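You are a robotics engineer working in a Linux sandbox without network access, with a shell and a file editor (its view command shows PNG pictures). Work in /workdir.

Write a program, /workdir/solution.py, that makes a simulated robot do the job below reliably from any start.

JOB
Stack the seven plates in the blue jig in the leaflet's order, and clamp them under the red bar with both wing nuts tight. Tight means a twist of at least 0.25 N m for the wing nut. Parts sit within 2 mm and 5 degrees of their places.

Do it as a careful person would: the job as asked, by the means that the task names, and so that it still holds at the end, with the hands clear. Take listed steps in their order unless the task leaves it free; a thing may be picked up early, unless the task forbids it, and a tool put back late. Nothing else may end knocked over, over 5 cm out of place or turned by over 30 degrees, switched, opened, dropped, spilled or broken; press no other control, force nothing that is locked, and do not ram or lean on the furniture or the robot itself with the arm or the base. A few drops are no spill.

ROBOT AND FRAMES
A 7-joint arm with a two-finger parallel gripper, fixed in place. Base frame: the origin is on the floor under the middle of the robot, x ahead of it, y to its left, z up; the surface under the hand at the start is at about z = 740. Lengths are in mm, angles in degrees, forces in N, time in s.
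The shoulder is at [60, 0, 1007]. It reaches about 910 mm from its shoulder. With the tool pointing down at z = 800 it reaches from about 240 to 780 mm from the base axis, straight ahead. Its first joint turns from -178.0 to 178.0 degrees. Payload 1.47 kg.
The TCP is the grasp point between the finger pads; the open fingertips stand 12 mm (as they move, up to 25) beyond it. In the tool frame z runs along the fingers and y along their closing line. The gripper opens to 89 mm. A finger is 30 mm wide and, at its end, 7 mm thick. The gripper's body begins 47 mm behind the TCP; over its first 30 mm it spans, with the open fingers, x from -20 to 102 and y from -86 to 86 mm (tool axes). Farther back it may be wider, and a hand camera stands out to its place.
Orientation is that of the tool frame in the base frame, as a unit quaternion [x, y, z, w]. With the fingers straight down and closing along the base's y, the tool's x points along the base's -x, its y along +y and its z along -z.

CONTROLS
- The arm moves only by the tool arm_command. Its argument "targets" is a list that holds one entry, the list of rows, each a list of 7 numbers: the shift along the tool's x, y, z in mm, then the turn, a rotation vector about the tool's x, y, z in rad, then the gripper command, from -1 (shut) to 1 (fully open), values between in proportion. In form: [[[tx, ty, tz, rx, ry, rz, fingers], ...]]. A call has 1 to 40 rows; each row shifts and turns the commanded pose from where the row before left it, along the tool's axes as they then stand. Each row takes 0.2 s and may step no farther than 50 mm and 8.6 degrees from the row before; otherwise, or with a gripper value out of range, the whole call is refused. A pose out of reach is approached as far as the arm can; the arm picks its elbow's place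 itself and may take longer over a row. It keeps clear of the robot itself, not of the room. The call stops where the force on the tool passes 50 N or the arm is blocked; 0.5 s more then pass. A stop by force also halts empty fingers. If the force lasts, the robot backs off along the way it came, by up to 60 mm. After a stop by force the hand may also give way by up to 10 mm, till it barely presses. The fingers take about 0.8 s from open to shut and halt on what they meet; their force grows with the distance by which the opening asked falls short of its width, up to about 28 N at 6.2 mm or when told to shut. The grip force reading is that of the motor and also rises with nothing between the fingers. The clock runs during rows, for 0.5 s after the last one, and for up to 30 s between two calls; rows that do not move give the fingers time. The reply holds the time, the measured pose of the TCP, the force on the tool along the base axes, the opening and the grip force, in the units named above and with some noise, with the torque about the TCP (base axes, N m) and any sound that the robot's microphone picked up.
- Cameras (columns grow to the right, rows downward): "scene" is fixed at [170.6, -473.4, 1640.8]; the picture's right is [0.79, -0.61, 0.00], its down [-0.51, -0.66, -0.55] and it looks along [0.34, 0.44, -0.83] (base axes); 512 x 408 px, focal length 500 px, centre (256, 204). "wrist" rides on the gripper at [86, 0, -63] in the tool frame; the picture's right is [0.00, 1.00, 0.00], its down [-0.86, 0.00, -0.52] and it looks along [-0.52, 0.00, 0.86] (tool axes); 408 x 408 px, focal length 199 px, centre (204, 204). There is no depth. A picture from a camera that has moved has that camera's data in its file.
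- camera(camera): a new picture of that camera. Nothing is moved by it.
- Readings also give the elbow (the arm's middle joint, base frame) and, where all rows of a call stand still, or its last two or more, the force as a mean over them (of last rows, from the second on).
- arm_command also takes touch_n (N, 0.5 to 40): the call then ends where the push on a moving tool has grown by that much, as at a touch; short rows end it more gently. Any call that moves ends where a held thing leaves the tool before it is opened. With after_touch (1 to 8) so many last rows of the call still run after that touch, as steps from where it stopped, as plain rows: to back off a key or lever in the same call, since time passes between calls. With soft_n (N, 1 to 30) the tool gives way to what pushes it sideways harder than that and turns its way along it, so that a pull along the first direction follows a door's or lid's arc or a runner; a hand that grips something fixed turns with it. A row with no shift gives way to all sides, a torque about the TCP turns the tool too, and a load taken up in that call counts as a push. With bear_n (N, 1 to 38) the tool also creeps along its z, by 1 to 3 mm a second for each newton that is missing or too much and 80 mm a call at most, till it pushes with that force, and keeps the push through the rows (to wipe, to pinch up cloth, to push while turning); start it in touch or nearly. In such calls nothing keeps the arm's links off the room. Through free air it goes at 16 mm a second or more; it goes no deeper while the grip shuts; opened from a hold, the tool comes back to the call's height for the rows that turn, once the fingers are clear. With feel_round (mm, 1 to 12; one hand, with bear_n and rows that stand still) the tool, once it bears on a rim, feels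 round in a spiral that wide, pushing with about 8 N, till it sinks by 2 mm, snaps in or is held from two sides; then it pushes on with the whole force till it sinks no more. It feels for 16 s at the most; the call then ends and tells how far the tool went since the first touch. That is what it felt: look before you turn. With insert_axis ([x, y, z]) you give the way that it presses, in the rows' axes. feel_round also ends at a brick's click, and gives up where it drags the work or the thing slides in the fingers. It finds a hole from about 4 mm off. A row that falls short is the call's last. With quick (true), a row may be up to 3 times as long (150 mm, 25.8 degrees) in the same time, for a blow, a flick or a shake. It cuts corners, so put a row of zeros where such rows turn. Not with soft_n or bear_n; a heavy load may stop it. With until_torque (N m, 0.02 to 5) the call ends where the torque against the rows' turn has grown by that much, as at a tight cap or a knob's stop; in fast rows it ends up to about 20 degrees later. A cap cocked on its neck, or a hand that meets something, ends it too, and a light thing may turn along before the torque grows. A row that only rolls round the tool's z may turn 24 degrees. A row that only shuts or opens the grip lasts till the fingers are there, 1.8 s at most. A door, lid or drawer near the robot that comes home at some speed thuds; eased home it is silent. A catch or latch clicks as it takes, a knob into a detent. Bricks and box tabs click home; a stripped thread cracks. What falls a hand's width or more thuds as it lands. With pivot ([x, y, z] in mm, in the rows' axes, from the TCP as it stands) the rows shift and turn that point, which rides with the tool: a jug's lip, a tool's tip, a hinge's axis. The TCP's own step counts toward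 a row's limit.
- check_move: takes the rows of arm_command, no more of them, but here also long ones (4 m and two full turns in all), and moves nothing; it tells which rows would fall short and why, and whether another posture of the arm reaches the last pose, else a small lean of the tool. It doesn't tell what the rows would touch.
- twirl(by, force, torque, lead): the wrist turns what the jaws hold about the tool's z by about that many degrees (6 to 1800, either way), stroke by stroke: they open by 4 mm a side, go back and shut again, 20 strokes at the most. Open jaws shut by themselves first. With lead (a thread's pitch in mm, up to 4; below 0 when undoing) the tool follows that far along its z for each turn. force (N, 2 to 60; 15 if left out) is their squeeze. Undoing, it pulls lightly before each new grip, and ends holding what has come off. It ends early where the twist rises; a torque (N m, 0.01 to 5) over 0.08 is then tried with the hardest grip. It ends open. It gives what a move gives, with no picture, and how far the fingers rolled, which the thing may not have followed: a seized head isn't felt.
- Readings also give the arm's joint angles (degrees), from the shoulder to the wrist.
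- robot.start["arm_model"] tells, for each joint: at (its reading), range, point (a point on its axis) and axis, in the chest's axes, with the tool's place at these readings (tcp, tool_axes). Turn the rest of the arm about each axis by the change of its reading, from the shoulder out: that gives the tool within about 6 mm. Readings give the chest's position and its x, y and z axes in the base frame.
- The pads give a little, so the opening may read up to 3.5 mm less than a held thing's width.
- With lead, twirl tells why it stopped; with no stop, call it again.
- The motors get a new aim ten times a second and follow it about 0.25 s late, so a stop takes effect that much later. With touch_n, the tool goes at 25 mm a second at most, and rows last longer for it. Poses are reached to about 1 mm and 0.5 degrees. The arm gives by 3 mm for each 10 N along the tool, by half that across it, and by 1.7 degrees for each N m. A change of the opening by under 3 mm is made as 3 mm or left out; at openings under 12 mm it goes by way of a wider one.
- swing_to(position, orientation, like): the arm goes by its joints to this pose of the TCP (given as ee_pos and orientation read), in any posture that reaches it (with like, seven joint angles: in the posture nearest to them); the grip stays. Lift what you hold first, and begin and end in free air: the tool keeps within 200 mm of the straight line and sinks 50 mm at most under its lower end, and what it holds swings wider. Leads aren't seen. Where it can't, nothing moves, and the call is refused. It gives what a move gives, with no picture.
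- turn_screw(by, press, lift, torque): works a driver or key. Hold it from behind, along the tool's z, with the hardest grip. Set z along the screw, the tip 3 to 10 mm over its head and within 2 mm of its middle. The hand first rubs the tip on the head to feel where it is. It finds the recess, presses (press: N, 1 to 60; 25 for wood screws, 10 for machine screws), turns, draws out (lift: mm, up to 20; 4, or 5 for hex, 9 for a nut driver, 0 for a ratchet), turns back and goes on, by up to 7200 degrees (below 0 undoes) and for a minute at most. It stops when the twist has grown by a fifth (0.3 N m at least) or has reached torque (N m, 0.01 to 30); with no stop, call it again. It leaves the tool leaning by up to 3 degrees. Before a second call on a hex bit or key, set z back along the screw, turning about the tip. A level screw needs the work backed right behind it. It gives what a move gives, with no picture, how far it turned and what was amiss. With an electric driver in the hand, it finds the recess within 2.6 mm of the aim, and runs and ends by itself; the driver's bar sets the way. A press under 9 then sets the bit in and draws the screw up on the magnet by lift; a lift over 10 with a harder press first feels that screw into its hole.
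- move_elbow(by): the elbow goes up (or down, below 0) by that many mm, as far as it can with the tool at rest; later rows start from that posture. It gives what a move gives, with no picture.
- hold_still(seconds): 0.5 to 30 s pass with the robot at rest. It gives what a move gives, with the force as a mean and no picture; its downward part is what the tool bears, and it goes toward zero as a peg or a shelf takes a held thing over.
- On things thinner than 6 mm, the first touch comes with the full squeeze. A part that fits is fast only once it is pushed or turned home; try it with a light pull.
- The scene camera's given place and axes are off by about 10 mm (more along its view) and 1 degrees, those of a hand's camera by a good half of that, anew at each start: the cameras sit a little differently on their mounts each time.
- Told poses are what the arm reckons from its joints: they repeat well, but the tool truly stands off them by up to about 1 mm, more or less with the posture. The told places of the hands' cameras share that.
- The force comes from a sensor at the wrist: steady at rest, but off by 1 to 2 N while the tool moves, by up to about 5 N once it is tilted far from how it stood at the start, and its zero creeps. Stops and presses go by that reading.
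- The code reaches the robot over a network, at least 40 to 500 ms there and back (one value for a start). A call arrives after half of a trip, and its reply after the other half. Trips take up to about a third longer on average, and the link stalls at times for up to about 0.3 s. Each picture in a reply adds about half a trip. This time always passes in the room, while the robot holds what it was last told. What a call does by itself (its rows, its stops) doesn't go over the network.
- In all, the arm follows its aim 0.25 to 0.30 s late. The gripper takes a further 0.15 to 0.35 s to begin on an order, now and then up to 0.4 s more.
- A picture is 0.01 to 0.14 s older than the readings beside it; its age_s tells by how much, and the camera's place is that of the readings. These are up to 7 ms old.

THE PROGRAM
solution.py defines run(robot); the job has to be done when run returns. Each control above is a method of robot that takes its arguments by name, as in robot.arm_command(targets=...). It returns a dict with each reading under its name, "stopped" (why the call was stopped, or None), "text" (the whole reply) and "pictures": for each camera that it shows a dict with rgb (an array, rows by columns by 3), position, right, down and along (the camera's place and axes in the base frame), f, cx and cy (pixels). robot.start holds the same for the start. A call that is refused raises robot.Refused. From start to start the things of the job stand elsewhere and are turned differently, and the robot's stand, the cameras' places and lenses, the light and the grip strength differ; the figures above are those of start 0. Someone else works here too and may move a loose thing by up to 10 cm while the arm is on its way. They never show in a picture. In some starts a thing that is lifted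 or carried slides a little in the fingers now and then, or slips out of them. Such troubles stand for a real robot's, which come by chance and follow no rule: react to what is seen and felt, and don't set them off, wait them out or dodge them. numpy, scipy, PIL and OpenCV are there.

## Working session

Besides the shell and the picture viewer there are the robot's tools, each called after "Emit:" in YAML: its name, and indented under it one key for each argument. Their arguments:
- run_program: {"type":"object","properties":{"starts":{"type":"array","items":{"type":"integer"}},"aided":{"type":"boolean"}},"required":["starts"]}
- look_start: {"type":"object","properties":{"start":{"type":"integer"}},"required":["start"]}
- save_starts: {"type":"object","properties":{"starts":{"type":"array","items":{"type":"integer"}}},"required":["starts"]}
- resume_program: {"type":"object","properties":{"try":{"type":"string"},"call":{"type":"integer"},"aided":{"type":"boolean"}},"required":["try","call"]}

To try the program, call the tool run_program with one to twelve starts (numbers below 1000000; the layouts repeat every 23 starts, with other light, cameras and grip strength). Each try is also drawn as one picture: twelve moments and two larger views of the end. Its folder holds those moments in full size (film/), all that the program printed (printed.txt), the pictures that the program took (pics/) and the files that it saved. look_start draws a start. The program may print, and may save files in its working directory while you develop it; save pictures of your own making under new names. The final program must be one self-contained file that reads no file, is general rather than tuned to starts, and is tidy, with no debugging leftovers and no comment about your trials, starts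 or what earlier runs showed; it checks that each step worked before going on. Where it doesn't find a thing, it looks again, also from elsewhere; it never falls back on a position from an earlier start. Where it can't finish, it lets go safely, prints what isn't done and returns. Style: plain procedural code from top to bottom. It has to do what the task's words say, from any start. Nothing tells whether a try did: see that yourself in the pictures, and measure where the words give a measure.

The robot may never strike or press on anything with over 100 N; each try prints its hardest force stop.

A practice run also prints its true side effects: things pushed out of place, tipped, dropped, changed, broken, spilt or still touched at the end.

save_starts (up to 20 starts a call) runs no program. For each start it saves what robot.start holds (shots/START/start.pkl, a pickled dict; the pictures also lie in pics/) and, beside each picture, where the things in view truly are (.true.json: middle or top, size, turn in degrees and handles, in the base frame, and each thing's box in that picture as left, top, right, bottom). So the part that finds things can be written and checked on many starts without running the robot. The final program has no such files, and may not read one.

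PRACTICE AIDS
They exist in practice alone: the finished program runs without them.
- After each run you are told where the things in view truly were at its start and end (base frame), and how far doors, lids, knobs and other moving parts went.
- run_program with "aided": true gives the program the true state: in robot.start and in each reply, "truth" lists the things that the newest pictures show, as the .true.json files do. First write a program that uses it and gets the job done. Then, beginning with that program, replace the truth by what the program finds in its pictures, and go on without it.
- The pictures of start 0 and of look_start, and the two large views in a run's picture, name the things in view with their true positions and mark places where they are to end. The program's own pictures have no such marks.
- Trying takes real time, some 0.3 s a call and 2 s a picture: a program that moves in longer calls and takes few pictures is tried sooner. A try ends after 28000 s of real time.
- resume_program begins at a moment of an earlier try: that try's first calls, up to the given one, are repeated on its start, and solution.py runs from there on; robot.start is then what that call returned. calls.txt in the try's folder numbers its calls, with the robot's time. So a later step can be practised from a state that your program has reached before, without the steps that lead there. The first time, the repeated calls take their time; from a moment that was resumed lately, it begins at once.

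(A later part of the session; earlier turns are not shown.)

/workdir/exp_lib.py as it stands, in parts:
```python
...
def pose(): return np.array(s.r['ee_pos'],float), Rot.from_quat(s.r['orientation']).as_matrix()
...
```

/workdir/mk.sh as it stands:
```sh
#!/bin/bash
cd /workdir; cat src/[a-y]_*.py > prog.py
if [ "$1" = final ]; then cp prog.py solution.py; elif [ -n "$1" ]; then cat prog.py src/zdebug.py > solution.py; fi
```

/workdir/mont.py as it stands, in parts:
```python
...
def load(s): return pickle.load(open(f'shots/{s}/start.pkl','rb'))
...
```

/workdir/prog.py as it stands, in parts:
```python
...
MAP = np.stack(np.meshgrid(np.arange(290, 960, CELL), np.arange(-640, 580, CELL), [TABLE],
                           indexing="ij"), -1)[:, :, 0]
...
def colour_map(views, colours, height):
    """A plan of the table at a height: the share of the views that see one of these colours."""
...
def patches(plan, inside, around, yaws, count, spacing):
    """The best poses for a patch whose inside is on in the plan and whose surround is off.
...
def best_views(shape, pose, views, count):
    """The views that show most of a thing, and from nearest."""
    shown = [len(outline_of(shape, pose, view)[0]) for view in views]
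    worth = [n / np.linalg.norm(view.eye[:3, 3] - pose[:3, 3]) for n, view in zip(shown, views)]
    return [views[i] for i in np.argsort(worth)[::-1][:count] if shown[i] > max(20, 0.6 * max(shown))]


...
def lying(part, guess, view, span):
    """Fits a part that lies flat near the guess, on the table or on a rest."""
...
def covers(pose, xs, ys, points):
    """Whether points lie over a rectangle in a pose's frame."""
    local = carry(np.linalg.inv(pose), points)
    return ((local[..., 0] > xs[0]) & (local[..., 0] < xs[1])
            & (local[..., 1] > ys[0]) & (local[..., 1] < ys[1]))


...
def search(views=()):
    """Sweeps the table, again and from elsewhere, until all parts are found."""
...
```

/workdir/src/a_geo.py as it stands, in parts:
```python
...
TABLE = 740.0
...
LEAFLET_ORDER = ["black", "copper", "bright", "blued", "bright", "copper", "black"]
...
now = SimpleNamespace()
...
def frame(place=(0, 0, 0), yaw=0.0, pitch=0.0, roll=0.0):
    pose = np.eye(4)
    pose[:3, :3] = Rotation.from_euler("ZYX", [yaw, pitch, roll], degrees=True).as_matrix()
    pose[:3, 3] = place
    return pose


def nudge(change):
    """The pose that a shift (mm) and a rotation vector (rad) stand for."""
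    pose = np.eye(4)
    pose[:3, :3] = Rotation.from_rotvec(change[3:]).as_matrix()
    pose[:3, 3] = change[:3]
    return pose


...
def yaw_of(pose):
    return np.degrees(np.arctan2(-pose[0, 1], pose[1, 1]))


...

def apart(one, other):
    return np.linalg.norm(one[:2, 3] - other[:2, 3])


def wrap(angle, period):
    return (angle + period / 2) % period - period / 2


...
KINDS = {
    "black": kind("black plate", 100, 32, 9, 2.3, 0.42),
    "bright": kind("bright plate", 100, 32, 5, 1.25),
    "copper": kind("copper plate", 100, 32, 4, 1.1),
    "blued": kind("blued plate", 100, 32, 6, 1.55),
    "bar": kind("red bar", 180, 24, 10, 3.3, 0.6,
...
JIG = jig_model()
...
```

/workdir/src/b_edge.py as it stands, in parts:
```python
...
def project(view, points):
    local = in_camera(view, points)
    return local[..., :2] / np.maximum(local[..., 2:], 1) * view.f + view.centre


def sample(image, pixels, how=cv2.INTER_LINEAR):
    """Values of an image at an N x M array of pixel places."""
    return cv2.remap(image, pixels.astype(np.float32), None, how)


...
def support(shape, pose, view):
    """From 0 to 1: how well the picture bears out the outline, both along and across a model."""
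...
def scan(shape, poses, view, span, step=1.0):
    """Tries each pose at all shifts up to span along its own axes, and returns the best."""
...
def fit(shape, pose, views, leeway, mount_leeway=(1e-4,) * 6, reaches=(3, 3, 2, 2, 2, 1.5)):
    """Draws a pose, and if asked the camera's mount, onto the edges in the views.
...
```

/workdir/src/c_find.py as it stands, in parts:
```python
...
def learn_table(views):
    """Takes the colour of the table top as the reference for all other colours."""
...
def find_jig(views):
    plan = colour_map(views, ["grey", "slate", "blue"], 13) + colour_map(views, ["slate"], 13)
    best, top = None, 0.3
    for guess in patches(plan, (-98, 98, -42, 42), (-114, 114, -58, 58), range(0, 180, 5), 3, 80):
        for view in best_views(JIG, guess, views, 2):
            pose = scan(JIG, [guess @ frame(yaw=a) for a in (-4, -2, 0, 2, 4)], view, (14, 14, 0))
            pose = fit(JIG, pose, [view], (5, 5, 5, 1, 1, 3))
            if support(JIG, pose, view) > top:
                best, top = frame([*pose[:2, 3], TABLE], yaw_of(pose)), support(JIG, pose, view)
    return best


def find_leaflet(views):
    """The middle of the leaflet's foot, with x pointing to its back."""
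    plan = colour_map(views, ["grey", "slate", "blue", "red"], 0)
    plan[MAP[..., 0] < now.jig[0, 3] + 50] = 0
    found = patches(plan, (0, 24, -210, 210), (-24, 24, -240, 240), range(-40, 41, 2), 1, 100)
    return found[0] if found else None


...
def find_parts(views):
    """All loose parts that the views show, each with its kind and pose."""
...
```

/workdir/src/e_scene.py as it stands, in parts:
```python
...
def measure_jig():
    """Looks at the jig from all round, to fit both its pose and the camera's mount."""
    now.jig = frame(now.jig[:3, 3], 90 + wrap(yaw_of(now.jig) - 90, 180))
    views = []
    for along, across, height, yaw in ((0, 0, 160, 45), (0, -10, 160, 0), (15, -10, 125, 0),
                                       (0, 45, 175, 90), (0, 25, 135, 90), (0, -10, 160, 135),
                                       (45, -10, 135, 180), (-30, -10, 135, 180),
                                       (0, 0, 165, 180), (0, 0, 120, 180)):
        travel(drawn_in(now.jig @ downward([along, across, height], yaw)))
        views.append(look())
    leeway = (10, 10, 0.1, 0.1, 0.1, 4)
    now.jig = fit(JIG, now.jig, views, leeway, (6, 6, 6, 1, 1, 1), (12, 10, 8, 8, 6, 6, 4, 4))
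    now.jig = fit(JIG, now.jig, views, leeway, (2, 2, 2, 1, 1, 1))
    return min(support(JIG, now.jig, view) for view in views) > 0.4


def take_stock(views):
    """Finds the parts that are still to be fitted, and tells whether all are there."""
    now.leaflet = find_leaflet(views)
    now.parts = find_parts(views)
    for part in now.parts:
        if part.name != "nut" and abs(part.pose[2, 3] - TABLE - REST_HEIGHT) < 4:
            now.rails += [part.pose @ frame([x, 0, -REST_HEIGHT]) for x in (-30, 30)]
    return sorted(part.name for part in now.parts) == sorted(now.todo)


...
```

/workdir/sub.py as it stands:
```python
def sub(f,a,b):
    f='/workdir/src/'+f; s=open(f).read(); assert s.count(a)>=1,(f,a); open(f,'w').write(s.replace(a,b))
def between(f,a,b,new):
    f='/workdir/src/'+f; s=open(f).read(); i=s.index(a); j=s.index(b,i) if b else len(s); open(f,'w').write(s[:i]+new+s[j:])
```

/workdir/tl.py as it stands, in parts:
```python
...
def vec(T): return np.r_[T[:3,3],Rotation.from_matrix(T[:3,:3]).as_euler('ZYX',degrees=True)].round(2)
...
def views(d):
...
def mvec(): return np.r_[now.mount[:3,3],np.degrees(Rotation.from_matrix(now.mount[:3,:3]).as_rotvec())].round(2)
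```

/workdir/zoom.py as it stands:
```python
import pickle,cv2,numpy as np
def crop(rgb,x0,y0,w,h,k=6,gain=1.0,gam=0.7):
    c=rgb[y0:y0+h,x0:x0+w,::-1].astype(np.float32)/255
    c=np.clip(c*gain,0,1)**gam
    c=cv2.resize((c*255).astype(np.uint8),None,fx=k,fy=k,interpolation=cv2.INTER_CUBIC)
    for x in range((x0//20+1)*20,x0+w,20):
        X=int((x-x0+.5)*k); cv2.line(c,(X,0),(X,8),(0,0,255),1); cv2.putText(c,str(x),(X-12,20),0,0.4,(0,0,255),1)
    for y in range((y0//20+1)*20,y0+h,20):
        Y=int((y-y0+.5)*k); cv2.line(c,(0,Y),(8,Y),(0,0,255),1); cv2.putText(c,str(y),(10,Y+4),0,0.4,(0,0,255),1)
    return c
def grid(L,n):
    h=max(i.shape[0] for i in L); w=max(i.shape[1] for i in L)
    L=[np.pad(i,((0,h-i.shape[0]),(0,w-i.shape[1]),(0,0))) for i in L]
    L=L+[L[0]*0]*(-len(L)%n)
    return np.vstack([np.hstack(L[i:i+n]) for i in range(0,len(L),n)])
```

```bash
cd /workdir && nproc && cat > t21.py <<'E'
from tl import *
import re,ast,sys,time
from multiprocessing import Pool
cv2.setNumThreads(1)
def flat(p): return frame([*p[:2,3],TABLE],yaw_of(p))
def calib(jig,vs,mode):
    if mode==0:
        for _ in range(3):
            jig=fit(JIG,flat(jig),vs,(10,10,.01,.01,.01,4),(6,6,6,1,1,1),(6,6,4,4,3,3,2,2))
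    if mode==1:
        for r in (12,9,6,4,3,2):
            jig=fit(JIG,flat(jig),vs,(10,10,.01,.01,.01,4),(6,6,10,1,1,1),(r,)*3)
    if mode==2:
        res=[]
        for z in (-14,0,14):
            now.mount=frame([0,0,z]); j=jig
            for r in (10,7,5,3):
                j=fit(JIG,flat(j),vs,(10,10,.01,.01,.01,4),(6,6,10,1,1,1),(r,)*3)
            res.append((np.mean([support(JIG,j,v) for v in vs]),j,now.mount))
        _,jig,now.mount=max(res,key=lambda r:r[0])
        for r in (3,2):
            jig=fit(JIG,flat(jig),vs,(10,10,.01,.01,.01,4),(6,6,10,1,1,1),(r,)*3)
    return jig
def job(d):
    W=views(d); vs=W[8:18]
    l=[x for x in open(f'runs/{d}/log.txt') if '< measure_jig' in x][-1]
    j=ast.literal_eval(re.search(r'\(\[.*?\]',l).group()[1:]); j0=frame(j[:3],j[3])
    now.mount=np.eye(4); j0=calib(j0,vs,0); j0=calib(j0,vs,0); m0=now.mount; s=f'{d} {mvec()} {vec(j0)[:4]} {np.mean([support(JIG,j0,v) for v in vs]):.2f}\n'
    eyes=[v.eye@m0 for v in vs]
    for mode in (0,1,2):
        rng=np.random.default_rng(1); errs=[]; t=time.process_time()
        for k in range(8):
            e=nudge(np.r_[rng.normal(size=3)*[5,5,12],np.radians(rng.normal(size=3)*.9)])
            for v,y in zip(vs,eyes): v.eye=y@np.linalg.inv(e)
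            now.mount=np.eye(4)
            j=calib(j0@frame([*rng.normal(size=2)*5,0],rng.normal()*1),vs,mode)
            errs.append(f'{np.linalg.norm((np.linalg.inv(e)@now.mount)[:3,3]):.1f}/{apart(j,j0):.1f}/{np.mean([support(JIG,j,v) for v in vs]):.2f}')
        s+=f'  {mode} {(time.process_time()-t)/8:.1f}s '+' '.join(errs)+'\n'
    return s
if __name__=='__main__':
    with Pool(4) as p:
        for s in p.map(job,['012_start0']+[f'013_start{i}' for i in (1,3,8,16,17,18)]): print(s,end='')
E
OMP_NUM_THREADS=1 OPENBLAS_NUM_THREADS=1 timeout 570 python3 t21.py
```

```text
2
012_start0 [ 1.77  3.55 -0.32  0.37 -0.75 -0.08] [604.48  10.86 740.    90.16] 0.62
  0 0.8s 2.7/1.1/0.49 0.0/0.0/0.62 9.2/9.3/0.11 1.7/9.9/0.12 12.8/0.5/0.33 0.0/0.0/0.62 0.0/0.0/0.62 0.0/0.0/0.62
  1 0.8s 0.0/0.0/0.62 0.0/0.0/0.62 1.4/8.2/0.16 0.5/7.7/0.21 0.0/0.0/0.62 0.0/0.0/0.62 0.0/0.0/0.62 0.0/0.0/0.62
  2 1.8s 0.0/0.0/0.62 0.0/0.0/0.62 0.7/9.0/0.16 12.4/6.1/0.19 0.0/0.0/0.62 0.0/0.0/0.62 0.0/0.0/0.62 0.0/0.0/0.62
013_start1 [-0.59 -0.26 -9.61 -0.53  0.67 -0.34] [655.33 -39.84 740.    90.08] 0.60
  0 0.9s 4.7/2.0/0.36 0.0/0.0/0.60 10.1/11.0/0.11 11.7/10.7/0.05 17.4/3.8/0.23 0.0/0.0/0.60 0.0/0.0/0.60 0.0/0.0/0.60
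  1 0.8s 0.0/0.0/0.60 0.0/0.0/0.60 1.0/7.9/0.17 0.2/7.7/0.19 0.0/0.0/0.60 0.0/0.0/0.60 0.0/0.0/0.60 0.0/0.0/0.60
  2 1.8s 0.0/0.0/0.60 0.0/0.0/0.60 12.8/6.9/0.19 12.7/7.3/0.15 0.0/0.0/0.60 0.0/0.0/0.60 0.0/0.0/0.60 0.0/0.0/0.60
013_start3 [-1.42 -9.59  7.01  0.04 -1.31  0.07] [655.13 -89.72 740.    90.12] 0.72
  0 0.8s 5.1/4.0/0.32 0.0/0.0/0.72 6.5/12.7/0.06 6.3/9.6/0.11 14.4/3.0/0.28 0.0/0.0/0.72 0.0/0.0/0.72 0.0/0.0/0.72
  1 0.8s 0.0/0.0/0.72 0.0/0.0/0.72 1.3/8.1/0.23 0.5/7.6/0.24 0.0/0.0/0.72 0.0/0.0/0.72 0.0/0.0/0.72 0.0/0.0/0.72
  2 1.8s 0.0/0.0/0.72 0.0/0.0/0.72 4.6/9.3/0.21 0.9/7.9/0.24 0.0/0.0/0.72 0.0/0.0/0.72 0.0/0.0/0.72 0.0/0.0/0.72
013_start8 [ 4.27  2.03  2.92  0.59  0.12 -0.46] [654.92 -90.65 740.    89.94] 0.68
  0 0.8s 5.3/4.3/0.27 0.0/0.0/0.68 5.0/12.2/0.10 0.6/10.9/0.09 8.0/3.3/0.24 0.0/0.0/0.68 0.0/0.0/0.68 0.0/0.0/0.68
  1 0.8s 0.0/0.0/0.68 0.0/0.0/0.68 3.4/10.5/0.11 0.9/7.9/0.23 0.0/0.0/0.68 0.0/0.0/0.68 0.0/0.0/0.68 0.0/0.0/0.68
  2 1.8s 0.0/0.0/0.68 0.0/0.0/0.68 22.0/13.0/0.11 14.4/10.2/0.15 0.0/0.0/0.68 0.0/0.0/0.68 0.0/0.0/0.68 0.0/0.0/0.68
013_start16 [-4.75 -0.6  -1.95 -0.   -0.13 -0.61] [ 604.67 -140.51  740.     89.83] 0.62
  0 0.9s 4.7/4.2/0.26 0.0/0.0/0.62 12.2/10.2/0.10 4.2/10.0/0.08 11.4/5.6/0.15 0.0/0.0/0.62 0.0/0.0/0.62 0.0/0.0/0.62
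  1 0.8s 0.0/0.0/0.62 0.0/0.0/0.62 4.1/12.3/0.16 0.7/7.6/0.20 0.0/0.0/0.62 0.0/0.0/0.62 0.0/0.0/0.62 0.0/0.0/0.62
  2 1.9s 0.0/0.0/0.62 0.0/0.0/0.62 19.4/11.4/0.14 11.1/6.9/0.23 0.0/0.0/0.62 0.0/0.0/0.62 0.0/0.0/0.62 0.0/0.0/0.62
013_start17 [ -1.5   -0.62 -15.68   0.53   0.3   -0.84] [704.9  -89.72 740.    90.13] 0.63
  0 0.9s 11.6/3.3/0.25 0.0/0.0/0.63 14.8/13.5/0.08 1.2/9.1/0.14 8.3/2.1/0.38 4.7/4.4/0.30 0.0/0.0/0.63 0.0/0.0/0.63
  1 0.8s 0.0/0.0/0.63 0.0/0.0/0.63 2.1/8.5/0.16 0.6/7.7/0.18 0.0/0.0/0.63 0.0/0.0/0.63 0.0/0.0/0.63 0.0/0.0/0.63
  2 2.0s 0.0/0.0/0.63 0.0/0.0/0.63 6.2/10.1/0.16 0.5/7.8/0.18 0.0/0.0/0.63 0.0/0.0/0.63 0.0/0.0/0.63 0.0/0.0/0.63
013_start18 [ -0.67   6.47 -13.01   0.25   0.62  -0.21] [ 605.67 -140.34  740.     89.97] 0.65
  0 0.9s 3.2/1.4/0.44 0.0/0.0/0.65 9.9/10.7/0.14 9.4/10.4/0.09 14.9/0.7/0.35 0.0/0.0/0.65 0.0/0.0/0.65 0.0/0.0/0.65
  1 0.8s 0.0/0.0/0.65 0.0/0.0/0.65 1.6/8.8/0.15 1.0/8.5/0.15 0.0/0.0/0.65 0.0/0.0/0.65 0.0/0.0/0.65 0.0/0.0/0.65
  2 2.0s 0.0/0.0/0.65 0.0/0.0/0.65 6.9/10.6/0.12 12.8/8.3/0.14 0.0/0.0/0.65 0.0/0.0/0.65 0.0/0.0/0.65 0.0/0.0/0.65
```

```bash
cd /workdir && python3 - <<'E'
s=open('t21.py').read()
s=s.replace("    if mode==2:","""    if mode==3:
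        jig=frame(np.mean([scan(JIG,[jig],v,(20,20,12),2)[:3,3] for v in vs],0),yaw_of(jig))
        for r in (12,9,6,4,3,2):
            jig=fit(JIG,flat(jig),vs,(10,10,.01,.01,.01,4),(6,6,10,1,1,1),(r,)*3)
    if mode==4:
        jig=frame(np.mean([scan(JIG,[jig],v,(20,20,0))[:3,3] for v in vs],0),yaw_of(jig))
        for r in (12,9,6,4,3,2):
            jig=fit(JIG,flat(jig),vs,(10,10,.01,.01,.01,4),(6,6,10,1,1,1),(r,)*3)
    if mode==2:""").replace("for mode in (0,1,2)","for mode in (3,4)").replace("range(8)","range(12)").replace("Pool(4)","Pool(2)").replace("/{apart(j,j0):.1f}/{np.mean([support(JIG,j,v) for v in vs]):.2f}","")
open('t21.py','w').write(s)
E
OMP_NUM_THREADS=1 OPENBLAS_NUM_THREADS=1 timeout 570 python3 t21.py
```

```text
012_start0 [ 1.77  3.55 -0.32  0.37 -0.75 -0.08] [604.48  10.86 740.    90.16] 0.62
  3 1.8s 0.0 0.0 0.0 0.0 0.0 0.0 0.0 0.0 0.0 0.0 0.0 0.0
  4 1.3s 0.0 0.0 0.0 0.0 0.0 0.0 0.0 0.0 0.0 0.0 0.0 0.0
013_start1 [-0.59 -0.26 -9.61 -0.53  0.67 -0.34] [655.33 -39.84 740.    90.08] 0.60
  3 1.8s 0.0 0.0 0.0 0.0 0.0 0.0 0.0 0.0 0.0 0.0 0.0 0.0
  4 1.3s 0.0 0.0 0.0 0.0 0.0 0.0 0.0 0.0 0.0 0.0 0.0 0.0
013_start3 [-1.42 -9.59  7.01  0.04 -1.31  0.07] [655.13 -89.72 740.    90.12] 0.72
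  3 1.8s 0.0 0.0 0.0 0.0 0.0 0.0 0.0 0.0 0.0 0.0 0.0 0.0
  4 1.3s 0.0 0.0 0.0 0.0 0.0 0.0 0.0 0.0 0.0 5.1 0.0 0.0
013_start8 [ 4.27  2.03  2.92  0.59  0.12 -0.46] [654.92 -90.65 740.    89.94] 0.68
  3 1.8s 0.0 0.0 0.0 0.0 0.0 0.0 0.0 0.0 0.0 0.0 0.0 0.0
  4 1.3s 0.0 0.0 0.0 0.0 0.0 0.0 0.0 0.0 0.0 0.0 0.0 0.0
013_start16 [-4.75 -0.6  -1.95 -0.   -0.13 -0.61] [ 604.67 -140.51  740.     89.83] 0.62
  3 1.9s 0.0 0.0 0.0 0.0 0.0 0.0 0.0 0.0 0.0 0.2 0.0 0.0
  4 1.4s 0.0 0.0 0.0 0.0 0.0 0.0 0.0 0.0 0.0 0.0 0.0 0.0
013_start17 [ -1.5   -0.62 -15.68   0.53   0.3   -0.84] [704.9  -89.72 740.    90.13] 0.63
  3 1.9s 0.0 0.0 0.0 0.0 0.0 0.0 0.0 0.0 0.0 18.4 0.0 0.0
  4 1.4s 0.0 0.0 0.0 0.0 0.0 0.0 0.0 0.0 0.0 11.2 0.0 0.0
013_start18 [ -0.67   6.47 -13.01   0.25   0.62  -0.21] [ 605.67 -140.34  740.     89.97] 0.65
  3 1.8s 0.0 0.0 0.0 0.0 0.0 0.0 0.0 0.0 0.0 0.0 0.0 0.0
  4 1.2s 0.0 0.0 0.0 0.0 0.0 0.0 0.0 0.0 0.0 1.7 0.0 0.0
```

```bash
cd /workdir && python3 - <<'E'
from sub import *
between('e_scene.py',"    leeway = (10, 10, 0.1","def take_stock",'''    for _ in range(3):
        place = np.mean([scan(JIG, [now.jig], view, (20, 20, 12), 2)[:3, 3] for view in views], 0)
        now.jig = level(frame(place, yaw_of(now.jig)), TABLE)
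        for reach in (12, 9, 6, 4, 3, 2):
            now.jig = level(fit(JIG, now.jig, views, (10, 10, 0.01, 0.01, 0.01, 4),
                                (6, 6, 10, 1, 1, 1), (reach,) * 3), TABLE)
    return min(support(JIG, now.jig, view) for view in views) > 0.4


''')
sub('a_geo.py','''def apart(one''','''def level(pose, height):
    """The pose, laid flat at a height."""
    return frame([*pose[:2, 3], height], yaw_of(pose))


def apart(one''')
sub('c_find.py',"frame([*pose[:2, 3], TABLE], yaw_of(pose))","level(pose, TABLE)")
E
./mk.sh; ls runs/010_start23 | head; cat > t22.py <<'E'
from tl import *
import re,ast,sys,time,json
from multiprocessing import Pool
cv2.setNumThreads(1)
NAMES={'thick black plate':'black','copper plate':'copper','bright plate':'bright','blued plate':'blued','clamp bar':'bar','wing nut':'nut'}
def truth(s):
    T={}
    for c in ('scene','wrist'):
        for t in json.load(open(f'shots/{s%23}/pics/000_{c}.true.json'))['things']:
            if t['name'] in NAMES: T[tuple(t['centre'])]=(NAMES[t['name']],np.array(t['centre']),t['yaw'])
    return list(T.values())
def setup(d):
    W=views(d); vs=W[0:8]; cal=W[8:18]
    l=[x for x in open(f'runs/{d}/log.txt') if '< measure_jig' in x][-1]
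    j=ast.literal_eval(re.search(r'\(\[.*?\]',l).group()[1:]); now.jig=frame(j[:3],j[3])
    for reach in (6,6,4,4,3,3,2,2):
        now.jig = level(fit(JIG, now.jig, cal, (10, 10, 0.01, 0.01, 0.01, 4),(6, 6, 10, 1, 1, 1), (reach,) * 3), TABLE)
    learn_table(vs); now.todo=[*LEAFLET_ORDER,'bar','nut','nut']; now.rails=[]; now.leaflet=find_leaflet(vs)
    return W,vs,cal
def job(d):
    W,vs,cal=setup(d); t=time.process_time()
    P=find_parts(vs+cal if 'c' in sys.argv[1] else vs); s=f'{d} {time.process_time()-t:.0f}s {len(P)} '; used=set()
    for n,c,yaw in truth(int(d.split('start')[1])):
        m=[(np.linalg.norm(p.pose[:2,3]-c[:2]),i) for i,p in enumerate(P)]
        e,i=min(m); p=P[i]; dz=p.pose[2,3]+KINDS[p.name].height/2-c[2]
        if e>8: s+=f' MISS {n}{c}'
        else:
            used.add(i)
            if p.name!=n or e>2.5 or abs(dz)>2.5 or abs(wrap(yaw-yaw_of(p.pose),180))>4: s+=f' BAD {n}{c}:{p.name} {e:.1f} {dz:.1f} {wrap(yaw-yaw_of(p.pose),180):.0f}'
    for i,p in enumerate(P):
        if i not in used: s+=f' EXTRA {p.name}{p.pose[:3,3].round()}'
    return s
if __name__=='__main__':
    with Pool(2) as p:
        for s in p.imap(job,sys.argv[2:] or ['012_start0']+[f'013_start{i}' for i in (1,3,8,16,17,18)]): print(s)
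E
export OMP_NUM_THREADS=1 OPENBLAS_NUM_THREADS=1; python3 t22.py s; python3 t22.py c
```

```text
calls.txt
film
film.png
pics
printed.txt
shots.pkl
solution.py
012_start0 8s 10 
013_start1 6s 7  MISS copper[ 677. -256.  756.] MISS blued[ 699. -374.  757.] BAD copper[715. 250. 756.]:copper 2.4 -6.1 -0 MISS nut[761.  -7. 750.]
013_start3 7s 10 
013_start8 7s 10 
013_start16 7s 10 
013_start17 8s 9  MISS nut[807. -75. 750.]
013_start18 8s 10 
012_start0 10s 10 
013_start1 9s 10 
013_start3 11s 10 
013_start8 11s 10 
013_start16 10s 10 
013_start17 11s 10 
013_start18 11s 9  MISS bar[ 677. -454.  759.]
```

```bash
cd /workdir && cat > t23.py <<'E'
from t22 import *
W,vs,cal=setup('013_start1')
ims=[cv2.cvtColor(v.rgb.astype(np.uint8),cv2.COLOR_RGB2BGR) for v in vs]
for im,v in zip(ims,vs):
    for n,c,yaw in truth(1):
        q=project(v,c[None])[0]; cv2.circle(im,tuple(q.astype(int)),2,(0,255,0),-1)
cv2.imwrite('v/a.png',grid(ims,4))
E
python3 t23.py
```

```text
(no output)
```

View /workdir/v/a.png

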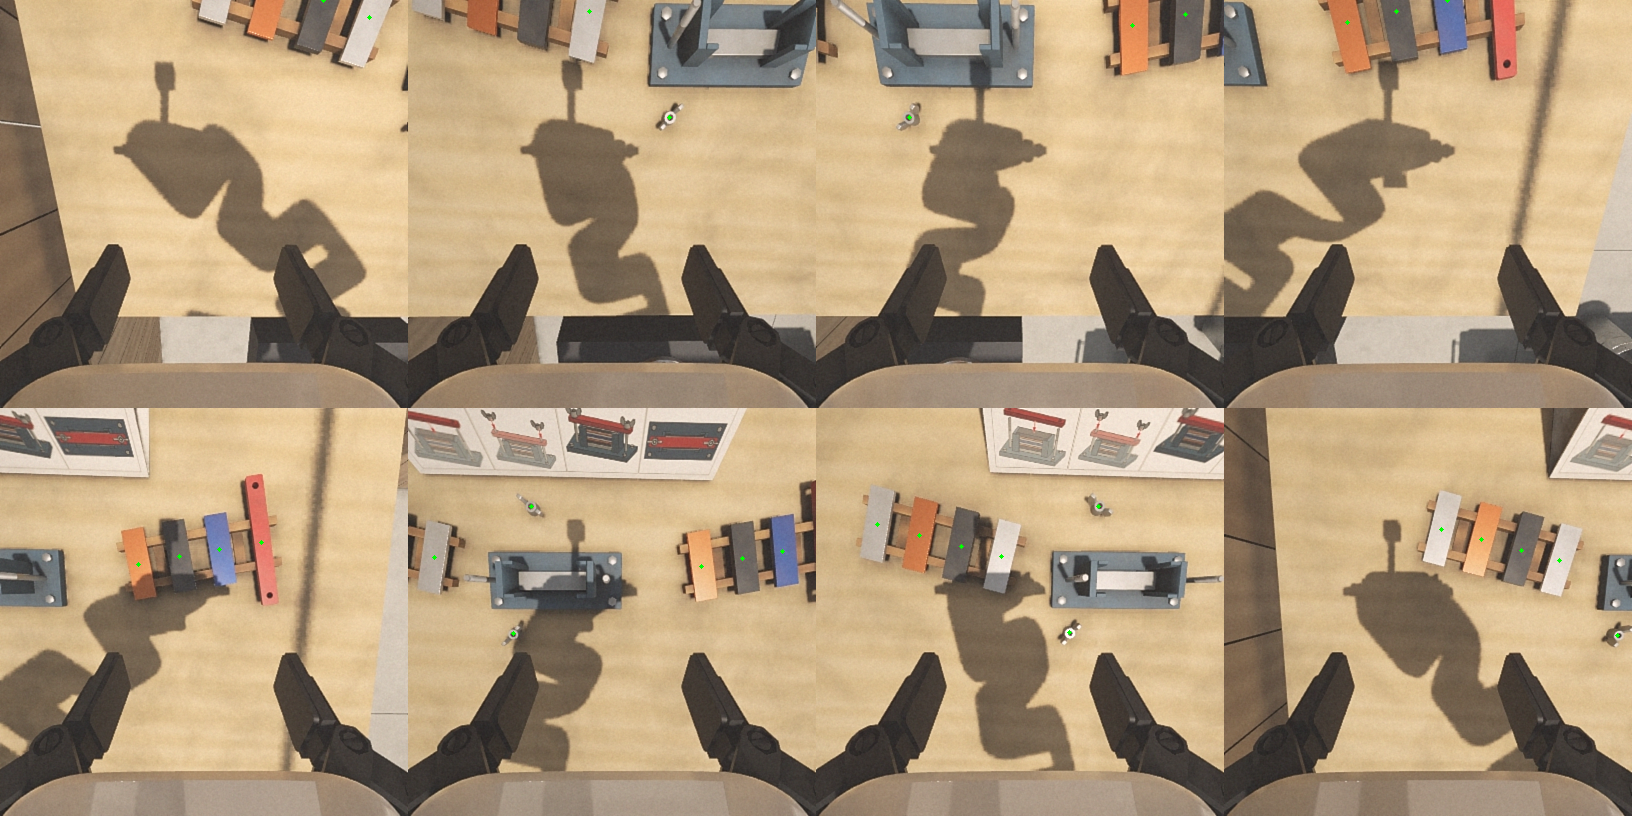

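```bash
cd /workdir && cat > t23.py <<'E'
from t22 import *
import prog
def trace(d,part,colours,count,c):
    W,vs,cal=setup(d); length, width = part.length / 2, part.width / 2
    print(d,c,vec(now.leaflet)[:4])
    for colour in colours:
        plan = colour_map(vs, [colour], 16)
        plan[covers(now.jig, (-100, 100), (-45, 45), MAP)] = 0
        plan[covers(now.leaflet, (-2, 400), (-230, 230), MAP)] = 0
        cv2.imwrite(f'v/p_{colour}_{d}.png',(plan[::-1,::-1]*255).astype(np.uint8))
        if part is KINDS["nut"]:
            guesses = patches(plan, (-8, 8, -8, 8), (-26, 26, -26, 26), [0], 12 * count, 30)
        else:
            guesses = patches(np.sqrt(plan), (-length, length, -width, width),(-length - 10, length + 10, -width - 10, width + 10), range(0, 180, 5), 2 * count + 2, 35)
        for k,guess in enumerate(guesses):
            if np.linalg.norm(guess[:2,3]-c)>30: continue
            guess[2, 3] += max(0, 16 - part.height)
            near = best_views(part.shape, guess, vs, 3)
            poses = [lying(part, guess, view, 6) for view in near]
            print(colour,k,vec(guess)[:4],[[i for i,v in enumerate(vs) if v is n][0] for n in near])
            for p,v in zip(poses,near):
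                q=fit(part.shape, p, near, (3, 3, 2, 0.5, 0.5, 5))
                print('  ',vec(p)[:4],round(support(part.shape,p,v),2),vec(q)[:4],np.array([support(part.shape,q,v) for v in near]))
trace('013_start1',KINDS['bright'],['copper'],4,[677,-256])
trace('013_start1',KINDS['bright'],['blue'],4,[699,-374])
trace('013_start1',KINDS['nut'],['grey'],2,[761,-7])
trace('013_start17',KINDS['nut'],['grey'],2,[807,-75])
E
python3 t23.py
```

```text
013_start1 [677, -256] [808. -58. 740.   0.]
copper 0 [ 676. -256.  751.   10.] [4, 5, 2]
   [ 676.43 -252.07  740.02   10.49] 0.67 [ 678.88 -252.61  743.56   10.32] [0.69 0.33 0.45]
   [ 677.4  -263.31  739.99   10.45] 0.52 [ 680.05 -261.47  742.73   10.67] [0.   0.54 0.86]
   [ 681.47 -262.7   740.02   10.8 ] 0.86 [ 680.79 -261.51  742.38   10.83] [0.   0.46 0.85]
013_start1 [699, -374] [808. -58. 740.   0.]
blue 0 [ 698. -376.  751.   10.] [4, 5, 3]
   [ 699.09 -375.38  740.02   10.55] 0.67 [ 699.01 -375.6   737.45   10.66] [0.63 0.14 0.41]
   [ 699.93 -386.98  740.01   10.27] 0.63 [ 700.39 -384.23  743.56   10.36] [0.   0.75 0.  ]
   [ 704.44 -374.55  740.01   10.79] 0.86 [ 704.74 -374.46  738.08   10.66] [0.36 0.16 0.83]
013_start1 [761, -7] [808. -58. 740.   0.]
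013_start17 [807, -75] [858.  22. 740.   2.]
grey 10 [806. -76. 740.   0.] [5, 6, 4]
   [806.46 -75.27 739.99  36.78] 0.39 [806.58 -75.14 739.76  37.19] [0.39 0.59 0.2 ]
   [806.91 -74.96 739.99  37.12] 0.58 [806.58 -75.15 739.75  37.19] [0.39 0.59 0.2 ]
   [805.65 -75.82 739.99  37.4 ] 0.35 [806.57 -75.16 739.76  37.19] [0.39 0.59 0.2 ]
```

```bash
cd /workdir && cat > t24.py <<'E'
from t22 import *
def plan_of(views, f, height):
    hits, looks = np.zeros((2, *MAP.shape[:2]), np.float32)
    for view in views:
        pixels = project(view, MAP + [0, 0, height])
        free = sample(cv2.erode(view.free, np.ones((9, 9))), pixels, cv2.INTER_NEAREST)
        weight = free * np.linalg.norm(MAP - view.eye[:3, 3], axis=2) ** -2 * 1e5
        hits += weight * sample(f(view).astype(np.float32), pixels)
        looks += weight
    return hits / (looks + 0.01)
out=[]
for d in ('013_start1','013_start17','013_start16'):
    W,vs,cal=setup(d)
    a=colour_map(vs,['grey'],16)
    b=plan_of(vs,lambda v:np.linalg.norm(v.grain,axis=2)**4,10)
    out.append(np.hstack([(x[::-1,::-1][30:300,20:-20]*255).astype(np.uint8) for x in (a,b)]))
cv2.imwrite('v/a.png',np.vstack(out))
E
python3 t24.py
```

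```text
(no output)
```

View /workdir/v/a.png

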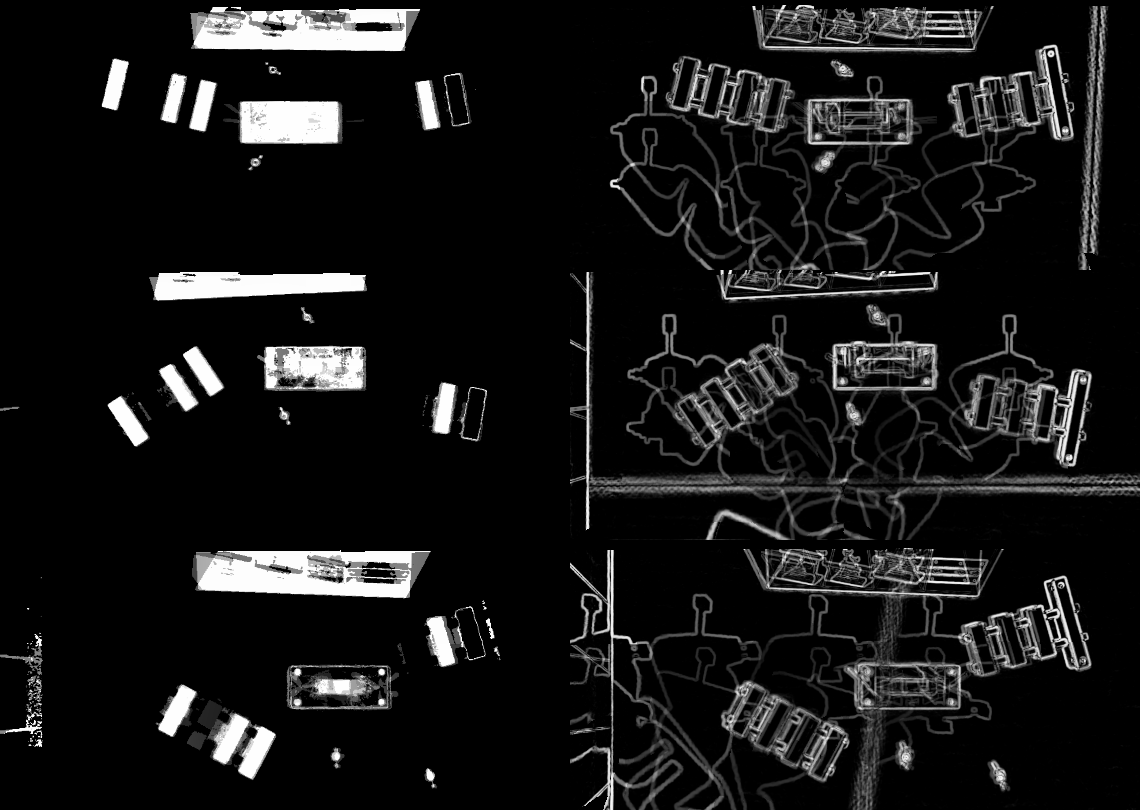

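```bash
cd /workdir && for d in 013_start8 013_start17; do awk '/< check_hold/{p=1;print;next} /> probe/{p=0} p' runs/$d/log.txt | tr -d "'{}," | tr -s ' ' | awk '/check_hold/{n++} n<=8' | grep -v "lower_in" | cut -c1-125 | awk '/check_hold/{print;next} {L[NR]=$0; print}' | head -64; done | sed 's/ T \[[^]]*\]//' | head -90
```

```text
 81.5 < check_hold None ([0.9 -0.0 -26.2 -180.0 8.6] [0.72])
 82.7 . 54 [655.3 -93.4 840.4 -90.3 8.5] F [0.2 0.1 -2.0] o 32.0 
 83.8 . 55 [654.7 -94.7 836.0 -89.8 8.5] F [0.0 0.4 -1.8] o 32.0 
 84.8 . 56 [654.7 -93.2 834.1 -89.8 8.5] F [0.1 0.2 -1.9] o 32.0 
 85.8 . 57 [655.6 -93.6 834.4 -90.3 8.9] F [0.1 0.2 -2.1] o 32.0 
 86.8 . 58 [653.9 -93.9 833.3 -90.3 8.5] F [0.3 0.2 -2.0] o 32.0 
 87.8 . 59 [655.6 -93.6 833.6 -89.8 8.9] F [0.1 0.2 -2.0] o 32.0 
 88.9 . 60 [655.6 -93.6 833.7 -89.8 8.9] F [-0.1 0.4 -1.8] o 32.0 
 93.9 . 61 [655.2 -93.5 790.0 -90.2 8.3] F [-0.9 0.1 0.8] o 32.0 
 95.1 . 62 [655.4 -93.4 788.8 -90.3 8.3] F [0.0 0.1 0.3] o 43.6 
 123.8 < check_hold None ([-0.3 0.1 -19.5 179.9 0.4] [0.79])
 125.1 . 82 [655.2 -90.5 833.6 -89.8 0.5] F [0.0 0.2 -1.0] o 32.0 
 126.1 . 83 [654.8 -91.5 829.4 -89.8 0.4] F [-0.1 0.3 -0.9] o 32.0 
 127.1 . 84 [655.5 -91.0 827.6 -90.3 0.8] F [-0.1 0.1 -0.8] o 32.0 
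 128.1 . 85 [655.2 -90.9 827.4 -89.8 0.4] F [-0.2 0.4 -0.9] o 32.0 
 129.2 . 86 [655.1 -90.9 827.3 -89.8 0.5] F [0.0 0.3 -1.1] o 32.0 
 133.4 . 87 [655.6 -90.7 797.4 -90.0 0.4] F [-0.3 0.7 5.5] o 32.0 
 135.0 . 88 [655.5 -90.7 797.4 -90.0 0.4] F [-0.1 0.4 0.3] o 44.0 
 162.8 < check_hold None ([0.5 0.0 -21.5 0.2 0.2] [0.76])
 164.2 . 107 [654.9 -89.7 836.5 -90.2 0.2] F [-0.3 0.2 -0.9] o 32.0 
 165.2 . 108 [653.9 -90.0 830.9 -90.2 0.5] F [-0.1 0.0 -0.9] o 32.0 
 166.3 . 109 [655.6 -90.0 829.9 -90.2 0.5] F [0.0 0.3 -1.0] o 32.0 
 167.3 . 110 [655.6 -90.0 829.4 -90.2 0.3] F [-0.2 0.2 -0.9] o 32.0 
 168.3 . 111 [653.7 -90.1 829.0 -90.6 0.5] F [-0.2 0.3 -1.1] o 32.0 
 169.3 . 112 [655.2 -89.8 828.3 -90.2 0.8] F [-0.4 0.3 -1.0] o 32.0 
 170.4 . 113 [655.3 -89.8 828.4 -90.2 0.8] F [-0.4 0.3 -0.9] o 32.0 
 174.0 . 114 [655.5 -89.7 801.6 -90.2 0.5] F [-2.3 0.3 3.2] o 32.0 
 175.6 . 115 [655.5 -89.7 801.5 -90.2 0.3] F [-0.1 0.2 0.3] o 44.4 
 204.5 < check_hold None ([0.6 0.0 -23.7 -0.1 16.3] [0.79])
 205.8 . 133 [654.7 -96.4 836.6 -90.0 16.1] F [-0.4 0.1 -1.1] o 32.0 
 206.9 . 134 [655.9 -97.0 832.4 -90.0 16.1] F [-0.1 -0.1 -1.2] o 32.0 
 207.9 . 135 [654.0 -97.0 832.1 -89.9 16.4] F [-0.3 0.2 -1.2] o 32.0 
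 208.9 . 136 [654.8 -96.2 830.2 -89.5 15.9] F [-0.2 0.6 -1.3] o 32.0 
 209.9 . 137 [655.1 -97.5 830.7 -90.2 16.3] F [-0.1 0.3 -1.3] o 32.0 
 210.9 . 138 [655.4 -96.2 830.1 -89.6 16.0] F [-0.1 0.2 -1.4] o 32.0 
 212.0 . 139 [655.3 -96.1 830.1 -89.6 16.0] F [-0.2 0.1 -1.4] o 32.0 
 215.2 . 140 [655.2 -97.0 809.1 -90.2 16.3] F [-2.2 0.7 4.2] o 32.0 
 217.3 . 141 [655.1 -97.0 809.0 -90.1 16.4] F [-0.2 0.1 0.0] o 44.4 
 245.8 < check_hold None ([-0.6 -0.1 -20.7 0.3 0.4] [0.8])
 247.1 . 160 [654.3 -91.5 834.0 -90.2 0.5] F [-0.4 0.3 -0.9] o 32.0 
 248.1 . 161 [655.5 -90.7 831.2 -90.2 0.9] F [-0.5 0.0 -0.8] o 32.0 
 249.1 . 162 [654.7 -90.8 828.3 -90.6 0.2] F [-0.2 0.1 -0.9] o 32.0 
 250.2 . 163 [654.7 -91.0 828.4 -90.6 0.3] F [-0.3 0.2 -1.1] o 32.0 
 252.8 . 164 [655.6 -90.8 812.4 -90.2 0.3] F [-2.7 0.5 5.0] o 32.0 
 254.8 . 165 [655.6 -90.8 812.4 -90.2 0.4] F [-0.4 0.3 0.5] o 44.0 
 283.2 < check_hold None ([-0.0 0.1 -20.8 -0.0 0.4] [0.83])
 284.4 . 184 [655.6 -90.1 834.2 -89.8 0.7] F [-0.3 0.4 -1.0] o 32.0 
 285.4 . 185 [655.1 -91.2 831.2 -89.8 0.5] F [-0.3 0.1 -0.7] o 32.0 
 286.5 . 186 [654.6 -90.8 828.5 -89.8 0.5] F [-0.3 0.3 -0.8] o 32.0 
 287.5 . 187 [654.7 -90.8 828.7 -89.8 0.5] F [-0.4 0.4 -1.0] o 32.0 
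 289.8 . 188 [655.4 -90.9 817.2 -90.3 0.2] F [-2.3 -0.1 5.2] o 32.0 
 291.4 . 189 [655.3 -90.9 817.5 -90.3 0.2] F [-0.3 0.3 0.2] o 44.0 
 319.7 < check_hold None ([0.3 -0.0 -26.3 0.1 0.7] [0.66])
 321.0 . 208 [655.0 -90.3 839.9 -90.2 0.7] F [0.1 0.2 -2.0] o 32.0 
 322.0 . 209 [655.4 -91.7 836.4 -90.2 0.7] F [-0.2 0.3 -1.7] o 32.0 
 323.0 . 210 [655.3 -90.1 834.6 -90.2 0.7] F [-0.2 0.1 -1.9] o 32.0 
 324.0 . 211 [655.1 -90.3 834.1 -90.2 0.7] F [0.1 0.2 -1.9] o 32.0 
 325.1 . 212 [655.1 -90.3 834.2 -90.2 0.7] F [-0.1 0.5 -1.9] o 32.0 
 326.9 . 213 [654.9 -90.8 823.2 -90.2 0.8] F [0.2 0.0 -2.3] o 32.0 
 328.1 . 214 [655.0 -90.8 823.4 -90.2 0.7] F [0.0 0.3 0.1] o 43.6 
 356.4 < check_hold None ([0.7 0.0 -28.9 -0.0 23.9] [0.88])
 357.7 . 232 [655.3 -102.4 870.3 -90.0 23.8] F [0.0 0.2 -3.1] o 24.0 
 358.8 . 233 [654.7 -101.6 864.8 -90.3 23.7] F [-0.1 0.0 -3.1] o 24.0 
 359.8 . 234 [654.8 -101.4 864.1 -90.3 23.7] F [0.0 0.1 -3.0] o 24.0 
 133.4 < check_hold None ([0.5 -0.3 -25.6 0.2 0.6] [0.7])
 135.2 . 70 [704.7 -89.8 839.8 -89.9 0.9] F [0.1 0.0 -1.9] o 31.9 
 136.4 . 71 [705.0 -89.7 834.6 -89.9 0.3] F [0.0 -0.1 -2.1] o 31.9 
 137.6 . 72 [705.0 -89.7 834.7 -89.9 0.3] F [-0.2 -0.1 -2.0] o 31.9 
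 143.0 . 73 [705.2 -90.1 788.9 -90.0 0.5] F [-0.1 -3.8 -1.0] o 31.9 
 144.4 . 74 [705.8 -88.4 789.1 -90.0 0.6] F [0.2 -0.4 0.1] o 43.7 
 174.5 < check_hold None ([-0.4 -0.2 -19.6 -0.0 0.2] [0.82])
 176.3 . 93 [705.0 -90.6 834.6 -89.7 0.1] F [-0.3 0.0 -0.8] o 31.9 
 177.5 . 94 [705.0 -90.5 828.8 -89.7 0.2] F [0.2 -0.1 -1.1] o 31.9 
 178.8 . 95 [705.0 -90.5 828.8 -89.7 0.2] F [0.2 -0.2 -1.2] o 31.9 
 183.3 . 96 [705.4 -90.2 797.2 -89.8 0.1] F [-2.7 -0.6 5.1] o 31.9 
 185.1 . 97 [705.4 -90.2 797.2 -89.8 0.1] F [0.2 -0.2 0.2] o 44.0 
 216.5 < check_hold None ([0.3 -0.2 -21.9 -179.9 0.1] [0.81])
 218.2 . 118 [705.0 -90.7 836.9 -89.8 0.0] F [0.1 -0.3 -1.1] o 31.9 
 219.4 . 119 [705.0 -89.0 831.6 -89.8 0.1] F [0.0 -0.4 -1.3] o 31.9 
 220.7 . 120 [705.0 -88.9 831.3 -89.8 0.1] F [-0.2 -0.3 -1.2] o 31.9 
 224.8 . 121 [704.7 -89.5 801.6 -90.0 0.1] F [-0.5 -2.5 2.8] o 31.9 
 227.0 . 122 [704.8 -89.4 801.6 -90.0 0.1] F [0.3 0.0 0.3] o 44.5 
 257.3 < check_hold None ([0.6 -0.3 -22.4 0.0 0.2] [0.74])
 259.1 . 140 [705.3 -89.4 836.7 -89.5 0.5] F [0.1 -0.1 -1.1] o 31.9 
 260.2 . 141 [705.6 -89.6 832.3 -90.0 0.4] F [0.3 0.1 -1.2] o 31.9 
 261.4 . 142 [705.1 -88.6 831.1 -90.1 0.3] F [-0.2 -0.3 -1.3] o 31.9 
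 262.6 . 143 [705.2 -89.3 830.5 -89.5 0.5] F [0.3 -0.3 -1.6] o 31.9 
 263.8 . 144 [705.2 -89.4 830.2 -89.5 0.4] F [0.2 0.1 -1.4] o 31.9 
 267.2 . 145 [705.4 -89.7 805.9 -90.0 0.5] F [-0.6 -0.3 2.0] o 31.9 
 269.6 . 146 [705.4 -89.8 805.8 -90.0 0.5] F [0.0 -0.1 0.1] o 44.5 
```

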